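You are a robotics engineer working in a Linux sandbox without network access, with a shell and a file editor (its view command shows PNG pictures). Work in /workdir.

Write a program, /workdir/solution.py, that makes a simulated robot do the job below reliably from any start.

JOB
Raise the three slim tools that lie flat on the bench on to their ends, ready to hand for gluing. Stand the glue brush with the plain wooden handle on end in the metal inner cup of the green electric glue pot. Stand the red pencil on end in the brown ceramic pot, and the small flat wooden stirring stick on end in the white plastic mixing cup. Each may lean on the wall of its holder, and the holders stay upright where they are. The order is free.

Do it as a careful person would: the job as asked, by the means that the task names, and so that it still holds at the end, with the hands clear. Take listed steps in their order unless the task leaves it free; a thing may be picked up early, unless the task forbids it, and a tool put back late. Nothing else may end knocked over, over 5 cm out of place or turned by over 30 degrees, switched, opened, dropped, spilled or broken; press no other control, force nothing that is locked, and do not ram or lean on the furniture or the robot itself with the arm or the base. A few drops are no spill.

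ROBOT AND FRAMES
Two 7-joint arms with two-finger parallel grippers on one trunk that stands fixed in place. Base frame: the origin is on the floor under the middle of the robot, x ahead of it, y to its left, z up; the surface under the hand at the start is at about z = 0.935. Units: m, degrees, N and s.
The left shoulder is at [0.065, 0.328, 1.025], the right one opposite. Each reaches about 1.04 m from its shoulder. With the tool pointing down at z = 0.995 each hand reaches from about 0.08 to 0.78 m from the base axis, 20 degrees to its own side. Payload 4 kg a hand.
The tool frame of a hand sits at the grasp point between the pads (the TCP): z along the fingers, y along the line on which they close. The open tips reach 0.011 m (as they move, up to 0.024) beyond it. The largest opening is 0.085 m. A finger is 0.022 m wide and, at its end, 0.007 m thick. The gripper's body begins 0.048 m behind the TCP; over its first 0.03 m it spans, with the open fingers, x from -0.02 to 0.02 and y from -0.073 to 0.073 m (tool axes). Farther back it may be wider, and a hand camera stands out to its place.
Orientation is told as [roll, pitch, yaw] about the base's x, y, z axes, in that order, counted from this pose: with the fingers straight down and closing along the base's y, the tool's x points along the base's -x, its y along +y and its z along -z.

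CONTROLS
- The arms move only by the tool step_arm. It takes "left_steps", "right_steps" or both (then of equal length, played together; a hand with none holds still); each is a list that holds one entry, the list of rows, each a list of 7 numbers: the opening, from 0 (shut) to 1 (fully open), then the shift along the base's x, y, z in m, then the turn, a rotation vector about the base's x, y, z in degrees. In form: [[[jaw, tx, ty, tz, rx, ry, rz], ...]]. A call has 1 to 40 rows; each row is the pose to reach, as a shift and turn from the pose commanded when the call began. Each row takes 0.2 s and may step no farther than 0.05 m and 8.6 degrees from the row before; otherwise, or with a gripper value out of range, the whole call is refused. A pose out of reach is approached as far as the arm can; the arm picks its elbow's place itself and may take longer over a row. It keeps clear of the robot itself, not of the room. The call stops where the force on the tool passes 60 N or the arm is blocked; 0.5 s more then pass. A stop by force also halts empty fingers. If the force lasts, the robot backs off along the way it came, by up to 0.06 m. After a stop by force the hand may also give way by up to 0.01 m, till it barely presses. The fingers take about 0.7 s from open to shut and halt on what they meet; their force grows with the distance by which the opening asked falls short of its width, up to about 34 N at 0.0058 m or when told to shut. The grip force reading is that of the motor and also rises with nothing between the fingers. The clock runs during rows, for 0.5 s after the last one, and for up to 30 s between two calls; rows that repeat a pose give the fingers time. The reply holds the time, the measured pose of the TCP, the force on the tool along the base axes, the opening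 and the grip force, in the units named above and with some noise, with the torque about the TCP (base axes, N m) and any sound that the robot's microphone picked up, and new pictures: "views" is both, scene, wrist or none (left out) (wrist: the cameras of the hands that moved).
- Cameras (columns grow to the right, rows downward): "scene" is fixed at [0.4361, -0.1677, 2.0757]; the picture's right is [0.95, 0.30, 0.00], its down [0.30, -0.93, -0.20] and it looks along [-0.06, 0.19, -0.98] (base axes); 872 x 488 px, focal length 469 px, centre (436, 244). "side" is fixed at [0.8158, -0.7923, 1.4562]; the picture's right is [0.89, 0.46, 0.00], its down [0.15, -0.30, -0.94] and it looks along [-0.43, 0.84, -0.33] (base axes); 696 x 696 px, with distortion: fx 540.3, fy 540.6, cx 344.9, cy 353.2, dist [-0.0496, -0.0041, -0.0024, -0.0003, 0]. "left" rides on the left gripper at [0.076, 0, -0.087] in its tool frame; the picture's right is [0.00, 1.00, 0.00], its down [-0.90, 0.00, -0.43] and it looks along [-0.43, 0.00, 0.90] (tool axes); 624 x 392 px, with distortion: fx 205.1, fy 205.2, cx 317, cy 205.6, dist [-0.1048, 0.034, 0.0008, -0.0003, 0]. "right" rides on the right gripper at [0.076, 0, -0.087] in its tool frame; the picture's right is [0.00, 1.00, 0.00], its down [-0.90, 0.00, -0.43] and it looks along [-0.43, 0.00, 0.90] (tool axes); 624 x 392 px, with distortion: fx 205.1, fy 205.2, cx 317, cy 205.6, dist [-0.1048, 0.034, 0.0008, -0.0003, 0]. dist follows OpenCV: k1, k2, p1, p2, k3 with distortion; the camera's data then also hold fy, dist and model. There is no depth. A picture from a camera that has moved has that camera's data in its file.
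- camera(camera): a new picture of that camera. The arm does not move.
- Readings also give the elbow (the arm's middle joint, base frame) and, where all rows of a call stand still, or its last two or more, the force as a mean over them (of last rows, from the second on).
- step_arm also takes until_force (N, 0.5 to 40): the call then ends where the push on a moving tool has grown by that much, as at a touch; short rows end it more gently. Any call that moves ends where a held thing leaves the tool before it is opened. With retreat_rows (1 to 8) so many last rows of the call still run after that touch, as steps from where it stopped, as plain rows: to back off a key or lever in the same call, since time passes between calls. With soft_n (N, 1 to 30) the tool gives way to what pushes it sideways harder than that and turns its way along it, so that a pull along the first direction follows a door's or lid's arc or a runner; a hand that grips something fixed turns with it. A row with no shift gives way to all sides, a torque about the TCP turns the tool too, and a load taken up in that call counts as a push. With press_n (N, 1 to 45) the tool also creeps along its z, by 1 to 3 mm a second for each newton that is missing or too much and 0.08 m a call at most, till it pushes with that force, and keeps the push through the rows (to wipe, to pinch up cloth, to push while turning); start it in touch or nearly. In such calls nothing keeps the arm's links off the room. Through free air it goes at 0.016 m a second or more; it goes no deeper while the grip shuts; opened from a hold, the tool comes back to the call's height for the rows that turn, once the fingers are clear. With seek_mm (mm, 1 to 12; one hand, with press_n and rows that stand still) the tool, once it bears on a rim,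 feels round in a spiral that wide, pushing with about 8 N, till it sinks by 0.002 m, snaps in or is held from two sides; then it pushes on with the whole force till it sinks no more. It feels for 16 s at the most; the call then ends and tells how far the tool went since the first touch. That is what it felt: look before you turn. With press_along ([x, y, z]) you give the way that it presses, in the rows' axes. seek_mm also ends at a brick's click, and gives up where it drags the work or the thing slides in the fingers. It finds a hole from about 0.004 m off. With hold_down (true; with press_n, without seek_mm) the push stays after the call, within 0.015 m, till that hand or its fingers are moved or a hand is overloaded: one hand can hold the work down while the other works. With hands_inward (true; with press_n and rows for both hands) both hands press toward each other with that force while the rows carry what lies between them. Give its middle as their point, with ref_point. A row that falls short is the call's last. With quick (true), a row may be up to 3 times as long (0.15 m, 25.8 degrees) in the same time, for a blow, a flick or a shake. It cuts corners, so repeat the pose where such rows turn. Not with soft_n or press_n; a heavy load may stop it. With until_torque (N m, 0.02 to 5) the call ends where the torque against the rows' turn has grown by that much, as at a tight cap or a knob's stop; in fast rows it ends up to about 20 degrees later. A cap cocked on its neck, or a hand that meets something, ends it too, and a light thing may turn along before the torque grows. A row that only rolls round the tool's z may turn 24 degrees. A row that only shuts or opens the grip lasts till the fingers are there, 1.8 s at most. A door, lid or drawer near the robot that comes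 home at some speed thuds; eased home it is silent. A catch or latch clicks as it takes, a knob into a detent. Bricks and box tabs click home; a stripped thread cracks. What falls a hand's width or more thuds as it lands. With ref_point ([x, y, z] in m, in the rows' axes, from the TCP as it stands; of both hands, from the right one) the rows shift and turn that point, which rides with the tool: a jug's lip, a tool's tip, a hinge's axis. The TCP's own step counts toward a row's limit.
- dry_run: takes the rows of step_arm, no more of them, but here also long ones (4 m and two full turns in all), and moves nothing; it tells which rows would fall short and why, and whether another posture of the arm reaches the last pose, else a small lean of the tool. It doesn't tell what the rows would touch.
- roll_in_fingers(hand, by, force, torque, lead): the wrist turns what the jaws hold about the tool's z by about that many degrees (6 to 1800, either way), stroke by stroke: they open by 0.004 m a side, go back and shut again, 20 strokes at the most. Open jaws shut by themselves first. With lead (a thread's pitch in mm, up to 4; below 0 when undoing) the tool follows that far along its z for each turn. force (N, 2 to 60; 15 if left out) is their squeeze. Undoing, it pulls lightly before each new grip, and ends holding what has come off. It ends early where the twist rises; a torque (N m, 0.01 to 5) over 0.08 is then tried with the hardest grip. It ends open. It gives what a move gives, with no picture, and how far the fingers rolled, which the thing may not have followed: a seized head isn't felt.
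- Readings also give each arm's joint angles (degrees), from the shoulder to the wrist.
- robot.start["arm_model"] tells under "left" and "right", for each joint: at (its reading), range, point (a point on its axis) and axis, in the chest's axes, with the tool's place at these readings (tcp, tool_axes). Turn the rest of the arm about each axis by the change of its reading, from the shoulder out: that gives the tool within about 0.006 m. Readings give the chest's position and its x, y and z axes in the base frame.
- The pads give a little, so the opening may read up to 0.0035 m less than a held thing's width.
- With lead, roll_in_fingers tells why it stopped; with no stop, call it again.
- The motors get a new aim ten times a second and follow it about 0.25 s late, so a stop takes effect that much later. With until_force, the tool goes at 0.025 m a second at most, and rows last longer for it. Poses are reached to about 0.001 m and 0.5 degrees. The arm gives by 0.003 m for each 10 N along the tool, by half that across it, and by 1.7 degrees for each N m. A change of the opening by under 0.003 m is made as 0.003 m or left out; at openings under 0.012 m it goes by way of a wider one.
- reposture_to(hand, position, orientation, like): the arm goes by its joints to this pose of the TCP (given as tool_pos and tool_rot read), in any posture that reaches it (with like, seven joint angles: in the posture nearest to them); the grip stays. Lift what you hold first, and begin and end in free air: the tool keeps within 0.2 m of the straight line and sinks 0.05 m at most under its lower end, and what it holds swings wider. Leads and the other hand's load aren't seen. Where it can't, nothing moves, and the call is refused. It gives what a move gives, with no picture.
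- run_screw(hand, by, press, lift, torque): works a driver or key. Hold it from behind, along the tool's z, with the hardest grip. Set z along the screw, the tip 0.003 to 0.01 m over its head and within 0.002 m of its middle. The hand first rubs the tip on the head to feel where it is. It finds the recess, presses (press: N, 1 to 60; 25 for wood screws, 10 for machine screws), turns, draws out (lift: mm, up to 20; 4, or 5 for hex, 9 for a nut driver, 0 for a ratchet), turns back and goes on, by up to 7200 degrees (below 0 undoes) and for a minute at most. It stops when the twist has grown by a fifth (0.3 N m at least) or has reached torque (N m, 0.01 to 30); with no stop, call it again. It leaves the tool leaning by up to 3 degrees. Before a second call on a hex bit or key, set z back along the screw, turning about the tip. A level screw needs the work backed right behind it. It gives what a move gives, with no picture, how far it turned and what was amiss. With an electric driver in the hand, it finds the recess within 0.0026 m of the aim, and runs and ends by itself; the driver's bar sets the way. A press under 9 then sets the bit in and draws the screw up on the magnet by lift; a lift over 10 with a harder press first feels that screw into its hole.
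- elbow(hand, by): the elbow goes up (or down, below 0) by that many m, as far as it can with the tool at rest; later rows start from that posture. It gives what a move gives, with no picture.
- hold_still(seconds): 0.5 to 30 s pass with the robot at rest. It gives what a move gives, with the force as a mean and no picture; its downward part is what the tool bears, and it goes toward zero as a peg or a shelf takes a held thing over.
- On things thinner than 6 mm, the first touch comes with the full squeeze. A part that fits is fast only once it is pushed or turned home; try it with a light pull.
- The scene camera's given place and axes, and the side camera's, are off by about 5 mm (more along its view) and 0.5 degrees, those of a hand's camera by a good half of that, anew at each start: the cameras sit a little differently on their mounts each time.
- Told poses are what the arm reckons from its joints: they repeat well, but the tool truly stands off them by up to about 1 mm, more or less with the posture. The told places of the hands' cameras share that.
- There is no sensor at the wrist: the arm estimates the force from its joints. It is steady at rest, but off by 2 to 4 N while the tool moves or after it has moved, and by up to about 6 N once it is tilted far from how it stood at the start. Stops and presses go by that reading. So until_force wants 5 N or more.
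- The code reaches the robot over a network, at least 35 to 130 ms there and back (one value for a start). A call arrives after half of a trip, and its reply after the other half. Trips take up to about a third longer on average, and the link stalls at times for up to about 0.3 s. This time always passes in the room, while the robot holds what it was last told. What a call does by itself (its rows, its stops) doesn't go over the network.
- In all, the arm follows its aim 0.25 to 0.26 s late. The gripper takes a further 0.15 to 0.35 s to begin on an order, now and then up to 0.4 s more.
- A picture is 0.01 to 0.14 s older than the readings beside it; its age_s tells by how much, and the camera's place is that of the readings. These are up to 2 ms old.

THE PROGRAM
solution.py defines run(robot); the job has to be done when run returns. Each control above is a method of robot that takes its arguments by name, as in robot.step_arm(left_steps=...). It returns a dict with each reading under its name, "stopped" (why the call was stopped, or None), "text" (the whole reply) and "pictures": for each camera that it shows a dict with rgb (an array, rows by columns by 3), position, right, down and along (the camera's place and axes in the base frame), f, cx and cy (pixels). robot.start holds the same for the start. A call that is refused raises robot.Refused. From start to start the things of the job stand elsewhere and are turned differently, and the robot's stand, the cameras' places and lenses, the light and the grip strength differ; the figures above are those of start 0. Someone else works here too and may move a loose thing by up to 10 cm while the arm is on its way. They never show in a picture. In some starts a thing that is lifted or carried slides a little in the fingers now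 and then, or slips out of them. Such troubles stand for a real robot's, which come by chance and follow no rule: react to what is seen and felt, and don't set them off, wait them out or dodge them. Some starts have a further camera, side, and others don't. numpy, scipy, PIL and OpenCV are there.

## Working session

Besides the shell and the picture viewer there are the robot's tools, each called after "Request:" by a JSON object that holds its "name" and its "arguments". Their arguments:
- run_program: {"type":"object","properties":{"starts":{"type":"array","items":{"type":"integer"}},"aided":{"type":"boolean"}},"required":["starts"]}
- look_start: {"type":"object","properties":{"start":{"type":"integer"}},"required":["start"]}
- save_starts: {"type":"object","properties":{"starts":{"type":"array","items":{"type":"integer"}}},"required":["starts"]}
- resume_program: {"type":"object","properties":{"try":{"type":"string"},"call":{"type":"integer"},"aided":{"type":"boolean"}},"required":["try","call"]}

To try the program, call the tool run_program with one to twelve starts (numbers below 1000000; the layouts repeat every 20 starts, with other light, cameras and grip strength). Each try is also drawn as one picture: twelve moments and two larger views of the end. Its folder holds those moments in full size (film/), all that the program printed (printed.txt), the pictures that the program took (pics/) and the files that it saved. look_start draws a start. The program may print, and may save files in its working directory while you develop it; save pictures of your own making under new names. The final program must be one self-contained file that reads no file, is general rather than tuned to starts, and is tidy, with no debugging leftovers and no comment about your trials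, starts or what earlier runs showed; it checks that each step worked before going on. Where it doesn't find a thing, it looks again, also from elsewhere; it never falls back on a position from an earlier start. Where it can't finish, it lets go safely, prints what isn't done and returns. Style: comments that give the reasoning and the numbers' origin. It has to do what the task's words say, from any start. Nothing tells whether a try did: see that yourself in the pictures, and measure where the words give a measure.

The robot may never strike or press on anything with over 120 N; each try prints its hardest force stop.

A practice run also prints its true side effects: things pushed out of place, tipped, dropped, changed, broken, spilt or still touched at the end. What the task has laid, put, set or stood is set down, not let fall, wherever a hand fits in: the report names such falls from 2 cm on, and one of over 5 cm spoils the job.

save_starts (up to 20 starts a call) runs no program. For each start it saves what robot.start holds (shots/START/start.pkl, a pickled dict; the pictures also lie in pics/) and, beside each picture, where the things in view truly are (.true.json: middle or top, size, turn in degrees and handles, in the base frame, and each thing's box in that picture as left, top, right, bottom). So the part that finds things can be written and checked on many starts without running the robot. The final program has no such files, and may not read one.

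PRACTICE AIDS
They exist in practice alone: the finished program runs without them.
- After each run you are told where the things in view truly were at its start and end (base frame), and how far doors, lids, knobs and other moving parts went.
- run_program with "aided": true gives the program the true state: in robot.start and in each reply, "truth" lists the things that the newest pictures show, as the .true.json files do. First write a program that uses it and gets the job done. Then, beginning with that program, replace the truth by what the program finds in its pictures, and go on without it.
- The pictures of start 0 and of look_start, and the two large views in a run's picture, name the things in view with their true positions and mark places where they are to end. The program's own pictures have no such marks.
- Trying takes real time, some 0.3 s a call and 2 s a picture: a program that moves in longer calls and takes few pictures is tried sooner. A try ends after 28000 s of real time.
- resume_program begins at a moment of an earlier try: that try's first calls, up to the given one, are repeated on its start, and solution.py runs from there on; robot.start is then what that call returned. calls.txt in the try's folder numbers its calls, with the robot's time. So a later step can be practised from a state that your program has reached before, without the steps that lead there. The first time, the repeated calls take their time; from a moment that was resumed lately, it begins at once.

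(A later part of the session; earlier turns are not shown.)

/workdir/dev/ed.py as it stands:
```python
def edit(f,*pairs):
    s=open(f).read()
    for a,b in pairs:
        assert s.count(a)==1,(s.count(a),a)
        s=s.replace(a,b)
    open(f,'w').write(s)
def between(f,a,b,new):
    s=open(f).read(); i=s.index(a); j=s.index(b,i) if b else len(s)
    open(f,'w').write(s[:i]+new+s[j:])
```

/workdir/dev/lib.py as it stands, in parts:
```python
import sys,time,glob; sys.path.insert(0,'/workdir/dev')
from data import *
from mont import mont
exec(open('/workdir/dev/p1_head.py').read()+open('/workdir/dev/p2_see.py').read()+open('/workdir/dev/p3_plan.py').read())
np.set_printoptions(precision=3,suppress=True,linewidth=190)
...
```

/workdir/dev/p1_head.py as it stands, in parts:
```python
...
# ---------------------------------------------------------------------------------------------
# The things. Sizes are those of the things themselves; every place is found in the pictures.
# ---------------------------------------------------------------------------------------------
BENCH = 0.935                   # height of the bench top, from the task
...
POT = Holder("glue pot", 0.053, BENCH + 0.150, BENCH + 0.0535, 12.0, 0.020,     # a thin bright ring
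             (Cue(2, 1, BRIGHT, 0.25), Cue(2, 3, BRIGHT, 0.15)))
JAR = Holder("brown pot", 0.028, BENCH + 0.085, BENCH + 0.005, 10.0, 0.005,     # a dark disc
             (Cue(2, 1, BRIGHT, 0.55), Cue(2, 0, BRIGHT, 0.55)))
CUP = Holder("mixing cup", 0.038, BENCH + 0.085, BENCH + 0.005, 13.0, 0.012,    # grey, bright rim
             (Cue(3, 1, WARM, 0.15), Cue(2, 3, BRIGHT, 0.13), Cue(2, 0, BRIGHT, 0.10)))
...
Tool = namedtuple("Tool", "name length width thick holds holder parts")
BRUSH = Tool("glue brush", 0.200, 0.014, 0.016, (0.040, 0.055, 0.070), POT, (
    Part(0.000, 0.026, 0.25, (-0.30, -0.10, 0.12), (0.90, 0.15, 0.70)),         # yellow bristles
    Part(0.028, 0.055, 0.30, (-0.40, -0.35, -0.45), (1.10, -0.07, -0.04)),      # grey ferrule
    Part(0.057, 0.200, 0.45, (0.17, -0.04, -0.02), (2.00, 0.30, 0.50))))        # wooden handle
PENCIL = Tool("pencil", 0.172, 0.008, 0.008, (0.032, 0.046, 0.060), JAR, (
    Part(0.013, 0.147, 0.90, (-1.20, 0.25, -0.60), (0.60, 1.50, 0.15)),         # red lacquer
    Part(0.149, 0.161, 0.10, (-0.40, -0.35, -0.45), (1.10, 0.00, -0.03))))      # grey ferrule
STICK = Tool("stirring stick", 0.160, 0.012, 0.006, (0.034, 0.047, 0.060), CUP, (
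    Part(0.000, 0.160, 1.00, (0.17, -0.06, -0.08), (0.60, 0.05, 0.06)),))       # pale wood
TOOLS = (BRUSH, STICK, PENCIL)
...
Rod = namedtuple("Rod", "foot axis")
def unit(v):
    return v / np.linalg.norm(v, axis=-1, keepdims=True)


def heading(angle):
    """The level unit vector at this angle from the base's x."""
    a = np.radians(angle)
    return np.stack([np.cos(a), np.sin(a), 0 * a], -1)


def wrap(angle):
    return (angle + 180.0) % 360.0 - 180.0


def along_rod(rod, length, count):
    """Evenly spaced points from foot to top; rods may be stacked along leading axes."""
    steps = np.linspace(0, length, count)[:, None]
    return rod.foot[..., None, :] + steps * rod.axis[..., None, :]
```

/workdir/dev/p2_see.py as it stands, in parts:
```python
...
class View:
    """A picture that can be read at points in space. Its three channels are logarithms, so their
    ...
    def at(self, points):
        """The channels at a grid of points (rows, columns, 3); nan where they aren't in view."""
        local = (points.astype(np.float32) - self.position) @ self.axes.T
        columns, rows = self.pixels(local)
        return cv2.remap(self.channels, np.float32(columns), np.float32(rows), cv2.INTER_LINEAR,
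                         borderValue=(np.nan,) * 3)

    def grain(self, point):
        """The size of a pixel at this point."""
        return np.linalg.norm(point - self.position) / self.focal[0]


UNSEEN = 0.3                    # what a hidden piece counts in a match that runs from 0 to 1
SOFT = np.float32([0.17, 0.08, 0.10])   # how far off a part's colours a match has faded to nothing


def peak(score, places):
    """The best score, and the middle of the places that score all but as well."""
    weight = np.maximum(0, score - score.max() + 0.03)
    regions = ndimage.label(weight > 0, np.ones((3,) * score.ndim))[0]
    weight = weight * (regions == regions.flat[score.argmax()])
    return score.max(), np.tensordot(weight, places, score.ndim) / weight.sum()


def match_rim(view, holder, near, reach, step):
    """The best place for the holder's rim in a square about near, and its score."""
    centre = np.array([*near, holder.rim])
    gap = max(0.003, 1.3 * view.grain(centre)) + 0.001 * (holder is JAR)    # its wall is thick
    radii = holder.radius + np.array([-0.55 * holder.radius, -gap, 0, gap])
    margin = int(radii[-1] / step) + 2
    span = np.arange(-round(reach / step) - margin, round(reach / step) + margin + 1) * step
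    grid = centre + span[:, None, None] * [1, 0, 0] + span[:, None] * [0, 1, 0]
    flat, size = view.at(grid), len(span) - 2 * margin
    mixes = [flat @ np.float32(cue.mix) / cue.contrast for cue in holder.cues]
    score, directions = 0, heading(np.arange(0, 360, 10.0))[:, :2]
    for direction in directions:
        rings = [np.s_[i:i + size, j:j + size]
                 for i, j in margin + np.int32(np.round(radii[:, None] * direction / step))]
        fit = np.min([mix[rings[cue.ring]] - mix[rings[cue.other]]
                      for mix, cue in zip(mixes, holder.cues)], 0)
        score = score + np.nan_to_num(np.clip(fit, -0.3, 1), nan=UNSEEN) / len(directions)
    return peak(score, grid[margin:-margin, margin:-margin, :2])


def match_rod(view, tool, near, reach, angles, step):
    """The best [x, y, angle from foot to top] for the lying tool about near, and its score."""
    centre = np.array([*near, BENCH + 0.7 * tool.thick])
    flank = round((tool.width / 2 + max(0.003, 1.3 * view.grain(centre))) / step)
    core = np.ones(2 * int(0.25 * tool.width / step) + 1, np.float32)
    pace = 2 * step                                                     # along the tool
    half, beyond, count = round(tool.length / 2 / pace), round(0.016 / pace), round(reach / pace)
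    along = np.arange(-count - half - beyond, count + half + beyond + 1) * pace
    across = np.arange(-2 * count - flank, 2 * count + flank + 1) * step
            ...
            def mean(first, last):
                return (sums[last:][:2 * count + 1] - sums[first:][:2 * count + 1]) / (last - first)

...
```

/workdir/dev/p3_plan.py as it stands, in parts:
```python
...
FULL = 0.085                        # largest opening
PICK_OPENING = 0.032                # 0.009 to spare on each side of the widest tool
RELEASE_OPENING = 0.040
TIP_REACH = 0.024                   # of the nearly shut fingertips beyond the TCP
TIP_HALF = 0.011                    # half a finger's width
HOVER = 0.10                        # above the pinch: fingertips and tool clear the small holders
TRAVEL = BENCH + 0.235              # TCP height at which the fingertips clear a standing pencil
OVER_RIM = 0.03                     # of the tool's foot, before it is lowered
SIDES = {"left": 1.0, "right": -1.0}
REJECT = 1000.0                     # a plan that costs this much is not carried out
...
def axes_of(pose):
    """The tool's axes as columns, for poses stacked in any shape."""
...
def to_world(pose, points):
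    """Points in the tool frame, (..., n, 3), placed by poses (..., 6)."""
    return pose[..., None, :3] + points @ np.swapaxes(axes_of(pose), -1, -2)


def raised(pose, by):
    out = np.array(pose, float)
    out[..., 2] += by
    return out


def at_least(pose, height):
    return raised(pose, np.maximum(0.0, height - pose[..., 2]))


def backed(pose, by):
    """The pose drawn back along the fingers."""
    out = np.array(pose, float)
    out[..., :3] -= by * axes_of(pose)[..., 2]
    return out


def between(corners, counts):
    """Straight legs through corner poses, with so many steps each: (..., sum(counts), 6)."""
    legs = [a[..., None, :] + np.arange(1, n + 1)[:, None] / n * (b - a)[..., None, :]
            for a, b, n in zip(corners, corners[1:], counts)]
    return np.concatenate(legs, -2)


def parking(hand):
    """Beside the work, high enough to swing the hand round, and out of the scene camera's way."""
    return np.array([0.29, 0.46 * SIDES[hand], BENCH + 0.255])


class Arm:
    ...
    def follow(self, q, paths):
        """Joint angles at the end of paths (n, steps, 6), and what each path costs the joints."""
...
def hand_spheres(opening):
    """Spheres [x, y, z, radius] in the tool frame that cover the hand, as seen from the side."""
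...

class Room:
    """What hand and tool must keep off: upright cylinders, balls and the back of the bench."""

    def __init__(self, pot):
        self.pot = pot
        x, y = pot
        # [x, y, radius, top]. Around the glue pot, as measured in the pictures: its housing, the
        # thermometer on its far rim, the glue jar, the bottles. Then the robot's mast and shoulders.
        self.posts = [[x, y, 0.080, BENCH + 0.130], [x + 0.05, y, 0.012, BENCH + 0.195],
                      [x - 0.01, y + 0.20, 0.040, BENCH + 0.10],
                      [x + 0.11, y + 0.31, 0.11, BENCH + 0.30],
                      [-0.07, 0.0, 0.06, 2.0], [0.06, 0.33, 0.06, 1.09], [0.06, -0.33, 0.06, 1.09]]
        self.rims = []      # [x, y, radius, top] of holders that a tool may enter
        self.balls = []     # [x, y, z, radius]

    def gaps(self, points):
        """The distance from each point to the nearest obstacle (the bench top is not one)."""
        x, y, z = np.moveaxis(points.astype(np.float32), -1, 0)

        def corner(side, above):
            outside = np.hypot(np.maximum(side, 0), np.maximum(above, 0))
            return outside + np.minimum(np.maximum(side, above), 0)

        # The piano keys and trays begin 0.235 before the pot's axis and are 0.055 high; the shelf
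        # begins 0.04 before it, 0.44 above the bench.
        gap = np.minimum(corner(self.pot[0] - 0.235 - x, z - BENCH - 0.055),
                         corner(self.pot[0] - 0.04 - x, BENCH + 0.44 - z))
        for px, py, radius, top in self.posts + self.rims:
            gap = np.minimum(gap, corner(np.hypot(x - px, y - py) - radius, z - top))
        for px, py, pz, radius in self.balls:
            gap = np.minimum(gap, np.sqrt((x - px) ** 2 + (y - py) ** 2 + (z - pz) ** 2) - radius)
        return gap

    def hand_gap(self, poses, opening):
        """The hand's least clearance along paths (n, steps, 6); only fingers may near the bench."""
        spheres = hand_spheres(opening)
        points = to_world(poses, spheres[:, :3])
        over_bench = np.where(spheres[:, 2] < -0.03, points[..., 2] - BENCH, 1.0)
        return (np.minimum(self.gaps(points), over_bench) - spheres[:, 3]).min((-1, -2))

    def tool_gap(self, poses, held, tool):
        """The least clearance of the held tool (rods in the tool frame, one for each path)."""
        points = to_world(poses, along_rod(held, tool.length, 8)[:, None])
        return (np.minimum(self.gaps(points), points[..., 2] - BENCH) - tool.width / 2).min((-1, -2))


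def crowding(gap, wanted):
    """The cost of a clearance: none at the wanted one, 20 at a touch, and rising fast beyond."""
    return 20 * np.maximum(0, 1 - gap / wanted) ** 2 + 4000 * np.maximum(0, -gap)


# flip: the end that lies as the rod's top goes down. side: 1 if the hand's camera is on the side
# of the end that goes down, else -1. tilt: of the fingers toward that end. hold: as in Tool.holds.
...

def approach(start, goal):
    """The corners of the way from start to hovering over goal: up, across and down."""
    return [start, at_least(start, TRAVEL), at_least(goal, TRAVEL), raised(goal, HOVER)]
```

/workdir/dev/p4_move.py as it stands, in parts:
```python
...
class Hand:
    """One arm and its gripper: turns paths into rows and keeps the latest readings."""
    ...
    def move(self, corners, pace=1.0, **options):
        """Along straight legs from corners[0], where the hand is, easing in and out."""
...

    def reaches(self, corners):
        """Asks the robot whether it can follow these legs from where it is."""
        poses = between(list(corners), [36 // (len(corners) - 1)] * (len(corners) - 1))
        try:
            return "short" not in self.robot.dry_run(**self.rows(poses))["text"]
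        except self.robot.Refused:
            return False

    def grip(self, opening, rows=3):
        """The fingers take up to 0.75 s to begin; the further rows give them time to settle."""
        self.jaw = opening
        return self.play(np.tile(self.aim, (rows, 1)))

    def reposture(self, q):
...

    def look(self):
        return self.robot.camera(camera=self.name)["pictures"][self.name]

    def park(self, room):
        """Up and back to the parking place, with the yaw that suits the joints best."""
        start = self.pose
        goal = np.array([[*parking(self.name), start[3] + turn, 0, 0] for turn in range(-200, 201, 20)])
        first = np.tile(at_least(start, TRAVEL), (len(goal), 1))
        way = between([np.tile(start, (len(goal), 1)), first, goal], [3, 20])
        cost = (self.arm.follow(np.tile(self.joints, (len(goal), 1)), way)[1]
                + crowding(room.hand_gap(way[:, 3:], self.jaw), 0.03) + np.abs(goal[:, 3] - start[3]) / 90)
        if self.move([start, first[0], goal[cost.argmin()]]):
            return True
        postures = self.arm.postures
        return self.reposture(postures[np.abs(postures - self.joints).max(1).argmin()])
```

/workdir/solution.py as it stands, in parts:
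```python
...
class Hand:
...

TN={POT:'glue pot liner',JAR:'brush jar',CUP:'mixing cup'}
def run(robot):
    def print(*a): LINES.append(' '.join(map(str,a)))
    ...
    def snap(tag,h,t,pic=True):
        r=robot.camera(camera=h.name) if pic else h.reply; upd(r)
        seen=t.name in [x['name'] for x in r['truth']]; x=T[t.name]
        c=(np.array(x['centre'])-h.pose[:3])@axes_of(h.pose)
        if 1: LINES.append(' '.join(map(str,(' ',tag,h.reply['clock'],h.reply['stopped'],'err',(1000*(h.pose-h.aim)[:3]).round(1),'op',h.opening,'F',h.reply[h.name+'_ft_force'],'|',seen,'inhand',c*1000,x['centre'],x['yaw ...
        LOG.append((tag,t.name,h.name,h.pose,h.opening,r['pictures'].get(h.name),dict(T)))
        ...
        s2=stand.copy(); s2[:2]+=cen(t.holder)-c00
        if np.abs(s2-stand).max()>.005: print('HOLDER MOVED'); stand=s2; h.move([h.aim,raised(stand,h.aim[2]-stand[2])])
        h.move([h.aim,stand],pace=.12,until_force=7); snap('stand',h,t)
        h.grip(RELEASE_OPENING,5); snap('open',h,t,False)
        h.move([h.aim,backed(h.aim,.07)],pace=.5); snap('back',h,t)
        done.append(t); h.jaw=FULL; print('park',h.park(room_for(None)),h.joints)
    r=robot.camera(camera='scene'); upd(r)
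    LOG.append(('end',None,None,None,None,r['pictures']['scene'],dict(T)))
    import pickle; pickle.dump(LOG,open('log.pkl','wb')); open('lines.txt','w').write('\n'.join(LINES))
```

```bash
cd /workdir; python3 - <<'E'
import sys; sys.path.insert(0,'/workdir/dev')
from ed import *
between('/workdir/dev/p2_see.py','UNSEEN = 0.3',None,'''UNSEEN = 0.3                    # what a hidden piece counts in a match that runs from 0 to 1
SOFT = (0.17, 0.08, 0.10)       # so far off a part's colours, it counts nothing


def level_grid(centre, angle, along, across):
    return (np.float32(centre + along[:, None] * heading(angle))[:, None]
            + np.float32(across[:, None] * heading(angle + 90)))


def peak(score, places):
    """The best score, and the middle of the places around it that score all but as well."""
    weight = np.maximum(0, score - score.max() + 0.02)
    regions = ndimage.label(weight > 0, np.ones((3,) * score.ndim))[0]
    top = regions == regions.flat[score.argmax()]
    return score.max(), weight[top] @ places[top] / weight[top].sum()


def match_rim(view, holder, near, reach, step, possible):
    """The score and the place [x, y] of the best match for the holder's rim about near."""
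    centre = np.array([*near, holder.rim])
    gap = max(0.003, 1.3 * view.grain(centre)) + 0.001 * (holder is JAR)    # its wall is thick
    radii = holder.radius + np.array([-0.55 * holder.radius, -gap, 0, gap])
    margin, count = int(radii[-1] / step) + 2, round(reach / step)
    span = np.arange(-count - margin, count + margin + 1) * step
    grid = level_grid(centre, 0.0, span, span)
    flat = view.at(grid)
    mixes = [flat @ np.float32(cue.mix) / cue.contrast for cue in holder.cues]
    score, directions = 0, heading(np.arange(0, 360, 10.0))[:, :2]
    for direction in directions:
        rings = [np.s_[i:i + 2 * count + 1, j:j + 2 * count + 1]
                 for i, j in margin + np.int32(np.round(radii[:, None] * direction / step))]
        fit = np.min([mix[rings[cue.ring]] - mix[rings[cue.other]]
                      for mix, cue in zip(mixes, holder.cues)], 0)
        score = score + np.nan_to_num(np.clip(fit, -0.3, 1), nan=UNSEEN) / len(directions)
    places = grid[margin:-margin, margin:-margin, :2]
    return peak(score * possible(places), places)


def part_fits(flat, tool, step, gap):
    """For a strip of picture whose columns run along the tool: how well each spot, held against
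    its two sides, looks like each of the tool's parts. The outermost columns are used up."""
    flank = round((tool.width / 2 + gap) / step)
    core = np.ones(2 * int(0.25 * tool.width / step) + 1, np.float32)
    smooth = np.float32([0.25, 0.5, 0.25])
    middle = np.stack(cv2.split(cv2.sepFilter2D(flat, -1, core / len(core), smooth)))
    sides = np.stack(cv2.split(cv2.sepFilter2D(flat, -1, smooth, smooth)))
    left, right = (middle - np.roll(sides, shift, 2) for shift in (flank, -flank))
    least, most = np.minimum(left, right), np.maximum(left, right)
    most[0] = least[0]          # one side may lie in the tool's shadow
    for part in tool.parts:
        low, high, soft = np.float32([part.low, part.high, SOFT])[..., None, None]
        fit = np.clip(1 - (np.maximum(low - least, most - high) / soft).max(0), 0, 1)
        yield part, np.where(np.isnan(fit), np.float32(UNSEEN), fit)


def match_rod(view, tool, near, reach, angles, step, possible):
    """The score and [x, y of the middle, angle from foot to top] of the lying tool's best match."""
    centre = np.array([*near, BENCH + 0.7 * tool.thick])
    gap, pace = max(0.003, 1.3 * view.grain(centre)), 2 * step      # pace: along the tool
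    half, beyond = round(tool.length / 2 / pace), round(0.016 / pace)
    count, margin = round(reach / pace), round((tool.width / 2 + gap) / step)
    along = np.arange(-count - half - beyond, count + half + beyond + 1) * pace
    across = np.arange(-2 * count - margin, 2 * count + margin + 1) * step
    scores, places = [], []
    for angle in angles:
        grid, score = level_grid(centre, angle, along, across), 0
        for part, fit in part_fits(view.at(grid), tool, step, gap):
            first, last = (beyond + round(2 * half * at / tool.length) for at in (part.begin, part.end))
            # What runs on beyond the tool's end is something longer, like a piano key.
            windows = ([(first, last, part.share)] + [(0, first, -0.2)] * (part.begin == 0)
                       + [(last, last + beyond, -0.2)] * (part.end == tool.length))
            sums = np.cumsum(fit[:, margin:-margin], 0)
            for a, b, share in windows:
                score = score + (sums[b:][:2 * count + 1] - sums[a:][:2 * count + 1]) * share / (b - a)
        place = grid[half + beyond:-half - beyond, margin:-margin]
        place[..., 2] = angle
        scores.append(score * possible(place[..., :2]))
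        places.append(place)
    return peak(np.array(scores), np.array(places))


def match(view, thing, near, reach, possible):
    """Searches the square about near coarsely, and then the best place in it finely."""
    if isinstance(thing, Holder):
        place = match_rim(view, thing, near, reach, 0.002, possible)[1]
        return match_rim(view, thing, place, 0.004, 0.0005, possible)
    angles = np.arange(0, 180 if thing is STICK else 360, 4.0)
    place = match_rod(view, thing, near, reach, angles, 0.0025, possible)[1]
    return match_rod(view, thing, place[:2], 0.012, place[2] + np.arange(-4, 4.1, 0.5), 0.0007, possible)


def match_standing(view, tool, centre):
    """How well the picture shows the tool rising from its holder, however it leans on the rim.
    An upright tool is lit from the side and seen against anything, so all that is asked is a
    strip of its width and of one colour, wood's or lacquer's, that differs from both its sides."""
    holder = tool.holder
    inner, depth = holder.radius - tool.width / 2, holder.rim - holder.floor
    ring = heading(np.arange(0, 360, 5.0))
    feet = np.array([[x, y, 0] for x in np.linspace(-1, 1, 17) for y in np.linspace(-1, 1, 17)
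                     if np.hypot(x, y) <= 1])
    rests = np.repeat(np.array([*centre, holder.rim]) + inner * ring, len(feet), 0)
    foot = np.tile(np.array([*centre, holder.floor]) + inner * feet, (len(ring), 1))
    axis = unit(rests - foot)
    below = np.linalg.norm(rests - foot, axis=1, keepdims=True)
    steps = np.linspace(0.003, tool.length - 0.025 - below[:, 0], 16).T
    points = rests[:, None] + steps[..., None] * axis[:, None]
    side = unit(np.cross(axis, rests - view.position))[:, None] * (0.5 * tool.width + 0.003)
    middle, left, right = (view.at(points + k * side) for k in (0, 1, -1))
    scale = np.float32([0.25, 0.10, 0.10])
    apart = np.minimum(*[np.linalg.norm((middle - other) / scale, axis=-1) for other in (left, right)])
    drift = np.linalg.norm(np.diff(middle, axis=1, prepend=middle[:, 1:2]) / scale, axis=-1)
    red = middle[..., 1] - np.nanmedian(view.channels[..., 1])
    fit = np.minimum(np.clip(np.minimum(apart, 2 - drift), 0, 1), red > (0.25 if tool is PENCIL else -0.03))
    score = np.where(np.isnan(apart), UNSEEN, np.nan_to_num(fit)).mean(1)
    return score.max(), Rod(foot[score.argmax()], axis[score.argmax()])


''')
# planner
f='/workdir/dev/p3_plan.py'
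between(f,'class Room:','def crowding','''class Room:
    """What hand and tool must keep off: upright cylinders, balls and the back of the bench."""

    def __init__(self, pot):
        # Posts are [x, y, radius, top]. These are the robot's mast and shoulders.
        self.posts = [[-0.07, 0.0, 0.06, 2.0], [0.06, 0.33, 0.06, 1.09], [0.06, -0.33, 0.06, 1.09]]
        self.balls = []     # [x, y, z, radius]
        # Till the glue pot is found, the hands keep to the front two thirds of their reach.
        self.clutter, self.shelf = 0.42, 0.60
        if pot is not None:
            # As measured in the pictures: the piano keys and trays begin 0.235 before the pot's
            # axis and the shelf 0.04. Then its housing, the thermometer on its far rim, the glue
            # jar and the bottles.
            x, y = pot
            self.clutter, self.shelf = x - 0.235, x - 0.04
            self.posts += [[x, y, 0.080, BENCH + 0.130], [x + 0.05, y, 0.012, BENCH + 0.195],
                           [x - 0.01, y + 0.20, 0.040, BENCH + 0.10],
                           [x + 0.11, y + 0.31, 0.11, BENCH + 0.30]]

    def gaps(self, points):
        """The distance from each point to the nearest obstacle (the bench top is not one)."""
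        x, y, z = np.moveaxis(points.astype(np.float32), -1, 0)

        def corner(side, above):
            outside = np.hypot(np.maximum(side, 0), np.maximum(above, 0))
            return outside + np.minimum(np.maximum(side, above), 0)

        # The keys and trays are up to 0.055 high; the shelf's brackets end 0.44 above the bench.
        gap = np.minimum(corner(self.clutter - x, z - BENCH - 0.055),
                         corner(self.shelf - x, BENCH + 0.44 - z))
        for px, py, radius, top in self.posts:
            gap = np.minimum(gap, corner(np.hypot(x - px, y - py) - radius, z - top))
        for px, py, pz, radius in self.balls:
            gap = np.minimum(gap, np.sqrt((x - px) ** 2 + (y - py) ** 2 + (z - pz) ** 2) - radius)
        return gap

    def hand_gap(self, poses, opening):
        """The hand's least clearance along paths (n, steps, 6); only fingers may near the bench."""
        spheres = hand_spheres(opening)
        points = to_world(poses, spheres[:, :3])
        over_bench = np.where(spheres[:, 2] < -0.03, points[..., 2] - BENCH, 1.0)
        return (np.minimum(self.gaps(points), over_bench) - spheres[:, 3]).min((-1, -2))

    def tool_gap(self, poses, held, tool):
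        """The least clearance of the held tool (rods in the tool frame, one for each path)."""
        points = to_world(poses, along_rod(held, tool.length, 8)[:, None])
        return (np.minimum(self.gaps(points), points[..., 2] - BENCH) - tool.width / 2).min((-1, -2))


''')
between(f,'# flip: the end','def approach','''def viewing_pose(target, yaw, pitch, distance):
    """The poses from which the hand's camera sees the target straight along the fingers, which is
    the middle of the part of its picture that they leave free."""
    pose = np.stack(np.broadcast_arrays(0.0, 0.0, 0.0, yaw, pitch, 0.0), -1)
    pose[..., :3] = target - axes_of(pose) @ (CAMERA_AT + [0, 0, distance])
    return pose


# flip: the end that lies as the rod's top goes down. tilt: of the fingers toward the end that goes
# down; the hand's camera is on that side too, so that it sees the holder. hold: as in Tool.holds.
Pinch = namedtuple("Pinch", "flip tilt hold")


def pinch_pose(tool, rod, pinch):
    """The pose that pinches the lying rod, and the rod as it then sits in the tool frame."""
    middle = rod.foot + rod.axis * tool.length / 2
    axis = -rod.axis if pinch.flip else rod.axis
    tilt = np.radians(pinch.tilt)
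    position = middle + axis * (pinch.hold + TIP_REACH * np.sin(tilt))
    # The lowest corner of the pads goes right down to the bench: the stick is only 0.006 thick.
    position[2] = BENCH + 0.0005 + TIP_REACH * np.cos(tilt) + TIP_HALF * np.sin(tilt)
    pose = np.array([*position, np.degrees(np.arctan2(axis[1], axis[0])), pinch.tilt, 0.0])
    axes = axes_of(pose)
    return pose, Rod((middle - axis * tool.length / 2 - position) @ axes, axis @ axes)


def standing_pose(holder, centre, held, yaw, aside):
    """The poses at which held rods stand in the holder. They lean away from the hand, so that it
    can draw back freely, or by the angle aside to its left or right."""
    slant = np.degrees(np.arctan2(-held.axis[..., 0], -held.axis[..., 2]))
    ahead, left, _ = np.moveaxis(heading(aside), -1, 0) * holder.lean
    pose = np.stack(np.broadcast_arrays(0.0, 0.0, 0.0, yaw, -ahead - slant, -left), -1)
    foot = to_world(pose, held.foot[..., None, :])[..., 0, :]
    lean = unit(to_world(pose, held.axis[..., None, :])[..., 0, :] * [1, 1, 0])
    pose[..., :3] = np.array([*centre, holder.floor + 0.002]) + holder.offset * lean - foot
    return pose


def plan_carry(arm, room, tool, centre, q, begin, held, humps=(0.0, 0.06)):
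    """For n arms that hold the tool at the poses begin: the cheapest way into the holder for each.
    Returns its cost and its corners (n, 4, 6): on the way, viewing the holder, over it, standing."""
    holder = tool.holder
    asides = (-60.0, 60.0) if holder is POT else (0.0,)
    which, turn, aside, hump = [g.ravel() for g in np.meshgrid(
        np.arange(len(q)), np.arange(-240.0, 241.0, 20.0), asides, humps, indexing="ij")]
    held = Rod(held.foot[which], held.axis[which])
    stand = standing_pose(holder, centre, held, begin[which, 3] + turn, aside)
    over = raised(stand, holder.rim - holder.floor + OVER_RIM)
    view = viewing_pose(np.array([*centre, holder.rim]), stand[:, 3], -42.0, 0.24)
    via = raised((begin[which] + view) / 2, hump)
    way = between([begin[which], via, view, over], [8, 8, 4])
    last = between([over, stand, backed(stand, DRAW_BACK)], [3, 2])
    cost = arm.follow(q[which], np.concatenate([way, last], 1))[1] + np.abs(turn) / 90 + 20 * hump
    ok = cost < REJECT
    cost[ok] += (crowding(room.hand_gap(way[ok, 1::2], tool.width), 0.04)
                 + crowding(room.hand_gap(last[ok], RELEASE_OPENING), 0.025)
                 + crowding(room.tool_gap(way[ok], Rod(held.foot[ok], held.axis[ok]), tool), 0.022))
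    if holder is POT:
        # The brush is to lean on the rim well away from the thermometer at the pot's far side.
        lean = unit(to_world(stand, held.axis[:, None])[:, 0, :2] - stand[:, :2])
        cost += 30 * np.maximum(0, lean[:, 0] - np.cos(np.radians(65)))
    best = cost.reshape(len(q), -1).argmin(1) + np.arange(len(q)) * (len(cost) // len(q))
    return cost[best], np.stack([via, view, over, stand], 1)[best]


Plan = namedtuple("Plan", "cost hand pinch posture pose")


def plan_pick(hand, room, tool, rod, centre):
    """The ways in which this hand can fetch the tool and stand it up. It may set out as it stands
    (posture None), or after changing to one of its parked postures."""
    flips = (False,) if tool is BRUSH else (False, True)    # the bristles go into the glue
    pinches = [Pinch(*p) for p in itertools.product(flips, (0, 15, 30), tool.holds)]
    poses, helds = zip(*[pinch_pose(tool, rod, pinch) for pinch in pinches])
    poses, held = np.array(poses), Rod(*map(np.array, zip(*helds)))
    cost = crowding(room.hand_gap(between([raised(poses, HOVER), poses], [6]), PICK_OPENING), 0.02)
    # Upright pads have the longest hold on the tool, and near its middle the least twist to bear.
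    cost += [p.tilt / 15 + 60 * (p.hold - tool.holds[0]) for p in pinches]

    postures = np.vstack([hand.joints, hand.arm.postures])
    starts = np.array([hand.aim] + [hand.arm.pose(q) for q in hand.arm.postures])
    i, j, k = np.indices((len(pinches), len(postures), 2)).reshape(3, -1)
    goal = poses[i].copy()
    turn = wrap(goal[:, 3] - starts[j, 3])
    goal[:, 3] = starts[j, 3] + turn - k * 360 * np.sign(turn)      # the short or the long way round
    keep = np.abs(goal[:, 3] - starts[j, 3]) < np.where(j == 0, 270, 120)
    i, j, goal = i[keep], j[keep], goal[keep]
    way = between(approach(starts[j], goal) + [goal, raised(goal, HOVER)], [2, 16, 3, 3, 3])
    q, strain = hand.arm.follow(postures[j], way)
    cost = cost[i] + strain + 4 * (j > 0) + np.abs(goal[:, 3] - starts[j, 3]) / 180

    best = np.argsort(cost)[:120]
    best = best[cost[best] < REJECT]
    if not len(best):
        return []
    i, j, goal = i[best], j[best], goal[best]
    cost = cost[best] + plan_carry(hand.arm, room, tool, centre, q[best], raised(goal, HOVER),
                                   Rod(held.foot[i], held.axis[i]), humps=(0.02,))[0]
    return [Plan(cost[n], hand, pinches[i[n]], postures[j[n]] if j[n] else None, goal[n])
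            for n in np.flatnonzero(cost < REJECT)]


''')
edit(f,('''SIDES = {''','''DRAW_BACK = 0.07                    # along the fingers, after letting go
CAMERA_AT = np.array([0.076, 0.0, -0.087])      # in the tool frame, from the task
SIDES = {'''))
f='/workdir/dev/p4_move.py'
between(f,'    def look(self)',None,'''    def look(self):
        return View(self.robot.camera(camera=self.name)["pictures"][self.name], self.opening)

    def travel(self, room, goals, extra=0.0):
        """Up to the height of free travel, and on to the one of the goals that suits best."""
        start = np.tile(self.aim, (len(goals), 1))
        corners = [start, at_least(start, TRAVEL), goals]
        way = between(corners, [3, 20])
        cost = (self.arm.follow(np.tile(self.joints, (len(goals), 1)), way)[1] + extra
                + crowding(room.hand_gap(way[:, 2:], self.jaw), 0.03)
                + np.abs(goals[:, 3] - start[:, 3]) / 90)
        return cost.min() < REJECT and self.move([corner[cost.argmin()] for corner in corners])

    def turns(self):
        """Yaws to choose among: a full turn and a little more about the present one."""
        return self.aim[3] + np.arange(-200.0, 201.0, 20.0)

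    def parked(self):
        return np.linalg.norm(self.pose[:3] - parking(self.name)) < 0.02

    def park(self, room):
        goals = np.array([[*parking(self.name), yaw, 0, 0] for yaw in self.turns()])
        if self.parked() or self.travel(room, goals):
            return True
        self.move([self.aim, at_least(self.aim, TRAVEL)])
        postures = self.arm.postures
        return self.reposture(postures[np.abs(postures - self.joints).max(1).argmin()])


''')
between(f,'    def reaches(','    def grip(','')
E
cat > dev/p5_job.py <<'E'
# ---------------------------------------------------------------------------------------------
# The job
# ---------------------------------------------------------------------------------------------
HOLDERS = (POT, CUP, JAR)
# The least score of a match that is believed; other things on the bench stay below it.
SURE = {POT: 0.45, CUP: 0.52, JAR: 0.70, BRUSH: 0.62, STICK: 0.68, PENCIL: 0.62}
# Where to look for a thing that isn't found: all over the part of the bench that the hands reach.
FRONT = [(0.36, y) for y in (0.2, -0.05, -0.3)] + [(0.27, y) for y in (-0.4, -0.15, 0.1, 0.35)]
BACK = [(0.62, y) for y in (0.15, 0.4, -0.1, -0.35)]
TRIES = 6                       # for each tool


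def rod_at(tool, place):
    axis = heading(place[2])
    return Rod(np.array([*place[:2], BENCH + tool.thick / 2]) - axis * tool.length / 2, axis)


class Job:
    def __init__(self, robot):
        self.robot = robot
        self.hands = [Hand(robot, name) for name in SIDES]
        self.places = {}        # [x, y] of the holders, [x, y, angle] of the tools that lie
        self.rough = set()      # things that only the scene camera has seen there, good to 0.02
        self.standing = set()

    def room(self, without=None):
        room = Room(self.places.get(POT))
        for thing, place in self.places.items():
            if isinstance(thing, Holder):
                room.posts.append([*place, thing.radius, thing.rim])
            elif thing is not without:
                points = along_rod(rod_at(thing, place), thing.length, 12)
                room.balls += [[*point, thing.width / 2] for point in points]
        for tool in self.standing:
            # However it has settled, it leans out over the rim by no more than this.
            if tool.holder in self.places:
                room.posts.append([*self.places[tool.holder], tool.holder.radius + 0.03,
                                   tool.holder.floor + tool.length])
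        return room

    # ----- finding things -----

    def possible(self, thing):
        """Tells for places whether the thing can be there: that rules out its look-alikes."""
        back = self.room().clutter if POT in self.places else 0.6

        def test(places):
            x = places[..., 0]
            if thing is POT:
                return x > 0.4
            ok = (x > 0.14) & (x < back + 0.01 * (thing is not STICK) - 0.005)
            if thing is STICK and BRUSH in self.places:     # its handle is of the same wood
                brush = rod_at(BRUSH, self.places[BRUSH])
                off = places - brush.foot[:2]
                along = np.clip(off @ brush.axis[:2], 0, BRUSH.length)
                ok &= np.linalg.norm(off - along[..., None] * brush.axis[:2], axis=-1) > 0.013
            return ok
        return test

    def find(self, view, thing, near, reach, rough=False):
        """Notes where the view shows the thing, if it does."""
        score, place = match(view, thing, near[:2], reach, self.possible(thing))
        if score < SURE[thing]:
            return False
        old = self.places.get(thing)
        if old is not None and thing in (STICK, PENCIL):    # either end will do: keep their names
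            place[2] = old[2] + wrap(2 * (place[2] - old[2])) / 2
        if not rough:
            self.rough.discard(thing)
        elif old is None or np.linalg.norm(place[:2] - old[:2]) > 0.03:
            self.rough.add(thing)
        else:
            return True
        self.places[thing] = place
        return True

    def loose(self):
        return HOLDERS + tuple(tool for tool in TOOLS if tool not in self.standing)

    def overview(self, things):
        view = View(self.robot.camera(camera="scene")["pictures"]["scene"])
        return [thing for thing in things
                if self.find(view, thing, (0.75, 0.0) if thing is POT else (0.36, -0.04), 0.46, True)]

    def look_at(self, spot, height):
        """The picture of a hand's camera that looks down on the spot, as steeply as room allows."""
        room = self.room()
        for hand in self.hands[::1 if spot[1] > -0.05 else -1]:
            self.make_way(hand)
            yaw, pitch = (g.ravel() for g in np.meshgrid(hand.turns(), (0.0, -20.0, -40.0)))
            goals = viewing_pose(np.array([*spot[:2], height]), yaw, pitch, 0.27)
            hand.jaw = FULL
            if hand.travel(room, goals, -pitch / 10):
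                break
        return hand.look()

    def make_way(self, hand):
        for other in self.hands:
            if other is not hand:
                other.park(self.room())

    def locate(self, thing):
        """Has a hand's camera look where the thing is thought to be, and then everywhere."""
        known = [self.places.pop(thing)] if thing in self.places else []
        for n, spot in enumerate(known + (BACK + FRONT if thing is POT else FRONT)):
            if n < len(known):
                self.places[thing] = known[0]       # still an obstacle on the way there
            view = self.look_at(spot, POT.rim if thing is POT else CUP.rim)
            self.places.pop(thing, None)
            for other in self.loose():
                if other is thing or other not in self.places or other in self.rough:
                    self.find(view, other, spot, 0.2 if other is thing else 0.14)
            if thing in self.places:
                return True
        return False

    def survey(self, tool):
        """True when the tool and its holder are found. The other holders are in the hand's way."""
        self.make_way(None)
        self.overview(self.loose())
        for holder in HOLDERS:
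            if holder in self.rough or holder not in self.places:
                self.locate(holder)
        return tool.holder in self.places and (tool in self.places or self.locate(tool))

    # ----- fetching a tool -----

    def hover(self, tool):
        """Brings a hand over the tool by the best plan that works, and returns the plan."""
        room, rod = self.room(tool), rod_at(tool, self.places[tool])
        plans = [plan for hand in self.hands
                 for plan in plan_pick(hand, room, tool, rod, self.places[tool.holder])]
        plans.sort(key=lambda plan: plan.cost)
        while plans:
            plan = plans[0]
            hand = plan.hand
            self.make_way(hand)
            goal = plan.pose.copy()
            if plan.posture is not None:
                if not (hand.park(room) and hand.reposture(plan.posture)):
                    plans = [p for p in plans if p.hand is not hand or p.posture is not None
                             and np.abs(p.posture - plan.posture).max() > 1]
                    continue
                goal[3] += 360 * round((hand.aim[3] - hand.arm.pose(plan.posture)[3]) / 360)
            hand.jaw = FULL
            return plan if hand.move(approach(hand.aim, goal)) else None
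        return None

    def fetch(self, tool):
        """Pinches the tool and lifts it. Returns the hand, the pinch's pose and the rod as held."""
        for _ in range(4):
            plan = self.hover(tool)
            if plan is None:
                return None
            hand = plan.hand

            def aim():
                pose, held = pinch_pose(tool, rod_at(tool, self.places[tool]), plan.pinch)
                pose[3] = hand.aim[3] + wrap(pose[3] - hand.aim[3])
                return pose, held

            def gap(pose):
                return self.room(tool).hand_gap(between([raised(pose, HOVER), pose], [6]), PICK_OPENING)

            planned = gap(aim()[0])
            view = hand.look()
            for holder in (CUP, JAR):
                old = self.places.get(holder)
                if old is not None and self.find(view, holder, old, 0.12):
                    if np.linalg.norm(self.places[holder] - old) < 0.012:
                        self.places[holder] = old       # the look from straight above was better
            if not self.find(view, tool, self.places[tool], 0.13):
                del self.places[tool]
                return None
            pose, held = aim()
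            if (np.linalg.norm(pose[:2] - hand.aim[:2]) > 0.035 or abs(pose[3] - hand.aim[3]) > 10
                    or gap(pose) < min(planned - 0.002, 0.008)):
                continue

            # A last look from just above it, for it may have been moved while the hand came down.
            hand.jaw = PICK_OPENING
            before = self.places[tool]
            arrived = hand.move([hand.aim, raised(pose, HOVER), raised(pose, 0.02)], 0.5, until_force=None)
            if (arrived and self.find(hand.look(), tool, before, 0.06)
                    and np.linalg.norm(self.places[tool][:2] - before[:2]) < 0.008):
                pose, held = aim()
                hand.move([hand.aim, raised(pose, 0.012), pose], 0.1, until_force=8)
                if hand.pose[2] < pose[2] + 0.003:
                    hand.grip(0.0, 5)
                    if abs(hand.opening - tool.width) < 0.004:
                        hand.move([hand.aim, raised(pose, HOVER)], 0.6)
                        if hand.opening > 0.003:
                            del self.places[tool]
                            return hand, pose, held
                    hand.grip(PICK_OPENING, 5)
            hand.move([hand.aim, raised(pose, HOVER)], 0.6)
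            hand.grip(FULL, 4)
            if not self.find(hand.look(), tool, before, 0.13):
                del self.places[tool]
                return None
        return None

    # ----- standing it up -----

    def bring(self, hand, tool, held):
        """Carries the tool to where the hand's camera sees the holder, till that is where the plan
        has it. Returns the poses over the holder and standing in it."""
        holder = tool.holder
        for _ in range(3):
            centre = self.places[holder]
            cost, corners = plan_carry(hand.arm, self.room(), tool, centre, hand.joints[None],
                                       hand.aim[None], Rod(held.foot[None], held.axis[None]))
            via, view, over, stand = corners[0]
            if cost[0] >= REJECT:
                return None
            hand.move([hand.aim, via, view])
            if hand.opening < 0.003:
                return None
            if not self.find(hand.look(), holder, centre, 0.13):
                self.overview([holder])
                continue
            shift = np.r_[self.places[holder] - centre, 0, 0, 0, 0]
            if np.linalg.norm(shift) < 0.015 and np.linalg.norm(hand.aim - view) < 0.001:
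                return over + shift, stand + shift
        return None

    def stand(self, hand, tool, held):
        """True once the tool has been let go in its holder."""
        for _ in range(2):
            poses = self.bring(hand, tool, held)
            if poses is None:
                return False
            over, stand = poses
            hand.move([hand.aim, over, raised(over, -0.015)])
            if hand.opening > 0.003:
                hand.move([hand.aim, stand], 0.12, until_force=7)
            if hand.opening < 0.003:
                return False
            self.overview([tool.holder])
            if hand.pose[2] < stand[2] + 0.025 and tool.holder not in self.rough:
                self.release(hand, tool, held)
                return True
            hand.move([hand.aim, over], 0.5)
        return False

    def release(self, hand, tool, held):
        hand.grip(RELEASE_OPENING, 5)
        hand.move([hand.aim, backed(hand.aim, DRAW_BACK)], 0.5)

    def put_back(self, hand, pose):
        """Lays a tool that can't be stood up down where it lay."""
        if hand.opening > 0.003:
            hand.move(approach(hand.aim, pose) + [raised(pose, 0.02)], 0.6)
            hand.move([hand.aim, pose], 0.1, until_force=8)
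            hand.grip(PICK_OPENING, 5)
            hand.move([hand.aim, raised(hand.aim, HOVER)], 0.6)

    def stands(self, tool, hand):
        centre = self.places[tool.holder]
        if match_standing(hand.look(), tool, centre)[0] > 0.7:
            return True
        return match_standing(self.look_at(centre, tool.holder.rim), tool, centre)[0] > 0.7

    def attempt(self, tool):
        fetched = self.survey(tool) and self.fetch(tool)
        if not fetched:
            return
        hand, pose, held = fetched
        if self.stand(hand, tool, held):
            self.standing.add(tool)
            self.stands(tool, hand)
        else:
            self.put_back(hand, pose)

    def run(self):
        for tool in TOOLS:
            for _ in range(TRIES):
                if tool not in self.standing:
                    self.attempt(tool)
        self.make_way(None)
        for tool in TOOLS:
            if tool not in self.standing:
                print(f"Not done: the {tool.name} does not stand in the {tool.holder.name}.")


def run(robot):
    Job(robot).run()
E
sed -i 's/, 0.5, until_force=None)/, 0.5)/' dev/p5_job.py
cat > dev/spy.py <<'E'


# ---- development wrapper: logs only ----
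_run=run
def run(robot):
    import pickle,time,traceback,sys
    np.set_printoptions(precision=3,suppress=True,linewidth=200)
    T={}; LOG=[]; LINES=[]; st={'t':0.,'tool':None,'job':None}
    TN={POT:'glue pot liner',JAR:'brush jar',CUP:'mixing cup'}; NAMES=set(TN.values())|{t.name for t in TOOLS}
    def say(*a): LINES.append(f"{st['t']:6.1f} "+' '.join(map(str,a)))
    def upd(r):
        for t in r.get('truth') or []:
            if t['name'] in NAMES:
                o=T.get(t['name']); T[t['name']]=t
                if o and t['name'] in TN.values() and np.linalg.norm(np.subtract(o['centre'],t['centre']))>.004: say('!!HOLDER SHIFT',t['name'],o['centre'],t['centre'],t['tilt'])
                elif o and o['centre'][2]<.95 and t['centre'][2]<.95 and np.linalg.norm(np.subtract(o['centre'],t['centre']))>.008: say('!!TOOL SHIFT',t['name'],o['centre'],t['centre'],o['yaw'],t['yaw'])
    upd(robot.start)
    def chain():
        f=sys._getframe(2); out=[]
        while f:
            if f.f_code.co_name in Job.__dict__ and f.f_code.co_name not in('run','attempt'): out.append(f.f_code.co_name)
            f=f.f_back
        return '/'.join(out[::-1])
    class R:
        start=robot.start; Refused=robot.Refused
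        def __getattr__(s,n):
            def call(**k):
                try: r=getattr(robot,n)(**k)
                except robot.Refused as e: say('!!REFUSED',n,chain(),str(e)[:200]); raise
                st['t']=r.get('clock',st['t']); upd(r)
                if r.get('stopped'): say('!!STOP',chain(),r['stopped'][:110])
                if n=='camera':
                    c=k['camera']; h=[h for h in st['job'].hands if h.name==c]; h=h[0] if h else None
                    t=st['tool']; seen=[x['name'] for x in r.get('truth') or []]
                    LOG.append((chain(),t and t.name,h and h.name,h and h.pose,h and h.opening,r['pictures'][c],dict(T)))
                    st['n']=len(LOG)-1
                    for g in st['job'].hands:
                        if t and t.name in seen and .003<g.opening<.02:
                            x=T[t.name]; say('   inhand',chain(),((np.array(x['centre'])-g.pose[:3])@axes_of(g.pose)*1000).round(1),'nominal',st.get('nom'),'op',g.opening,'tilt',x['tilt'])
                return r
            return call
    def wrapf(name,post):
        f=getattr(Job,name)
        def g(self,*a,**k):
            st['job']=self
            if name=='attempt': st['tool']=a[0]; say('==',a[0].name)
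            r=f(self,*a,**k); post(self,r,*a); return r
        setattr(Job,name,g)
    G=globals(); m0=G['match']; s0=G['match_standing']
    def m(view,thing,near,reach,*a,**k):
        s,p=m0(view,thing,near,reach,*a,**k); x=T.get(TN.get(thing,thing.name)); e=''
        if x:
            d=np.linalg.norm(p[:2]-x['centre'][:2]); e=f'err {1000*d:.0f}'+(' !!FALSE' if d>.03 and s>=SURE[thing] else '')
        say('   match',st.get('n'),chain(),thing.name,f'{s:.2f}',p,e); return s,p
    def ms(view,tool,c):
        s,r=s0(view,tool,c); x=T.get(tool.name,{}); say('   standing',st.get('n'),tool.name,f'{s:.2f}','lean',round(np.degrees(np.arccos(r.axis[2]))),'true',x.get('tilt'),x.get('foot_top_z')); return s,r
    G['match']=m; G['match_standing']=ms
    def ph(s,p,t):
        if p:
            h=pinch_pose(t,rod_at(t,s.places[t]),p.pinch)[1]; st['nom']=(1000*(h.foot+h.axis*t.length/2)).round(1)
        say(' plan',p and (round(float(p.cost),1),p.hand.name,tuple(p.pinch),p.posture is not None,p.hand.joints.round().tolist()))
    wrapf('attempt',lambda *a:0); wrapf('hover',ph)
    wrapf('fetch',lambda s,r,t:say(' fetched',bool(r))); wrapf('stand',lambda s,r,*a:say(' stood',r))
    p0=Hand.play
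    def play(self,poses,**k):
        r=p0(self,poses,**k)
        if not r and not self.reply['stopped']: say('!!SHORT',chain(),self.pose,poses[-1],self.joints,self.reply['text'][:200])
        return r
    Hand.play=play
    exec(EXPERIMENT,G,dict(say=say,T=T,st=st,robot=robot))
    t0=time.process_time()
    try: _run(R())
    except Exception: say('!!CRASH',traceback.format_exc())
    st['tool']=None; R().camera(camera='scene')
    say('END cpu',round(time.process_time()-t0),[(t.name,T[t.name]['tilt']) for t in TOOLS if t.name in T])
    pickle.dump(LOG,open('log.pkl','wb')); open('lines.txt','w').write('\n'.join(LINES)+'\n')
E
cat > dev/build.sh <<'E'
#!/bin/bash
cd /workdir
cat dev/p1_head.py dev/p2_see.py dev/p3_plan.py dev/p4_move.py dev/p5_job.py > dev/clean.py
if [ "$1" = clean ]; then cp dev/clean.py solution.py; else
cat dev/clean.py dev/spy.py > solution.py; python3 -c "print('EXPERIMENT='+repr(open('$1').read() if '$1' else ''))" >> solution.py; fi
python3 -m py_compile solution.py && wc -l solution.py
E
chmod +x dev/build.sh; dev/build.sh
```

```text
1020 solution.py
```

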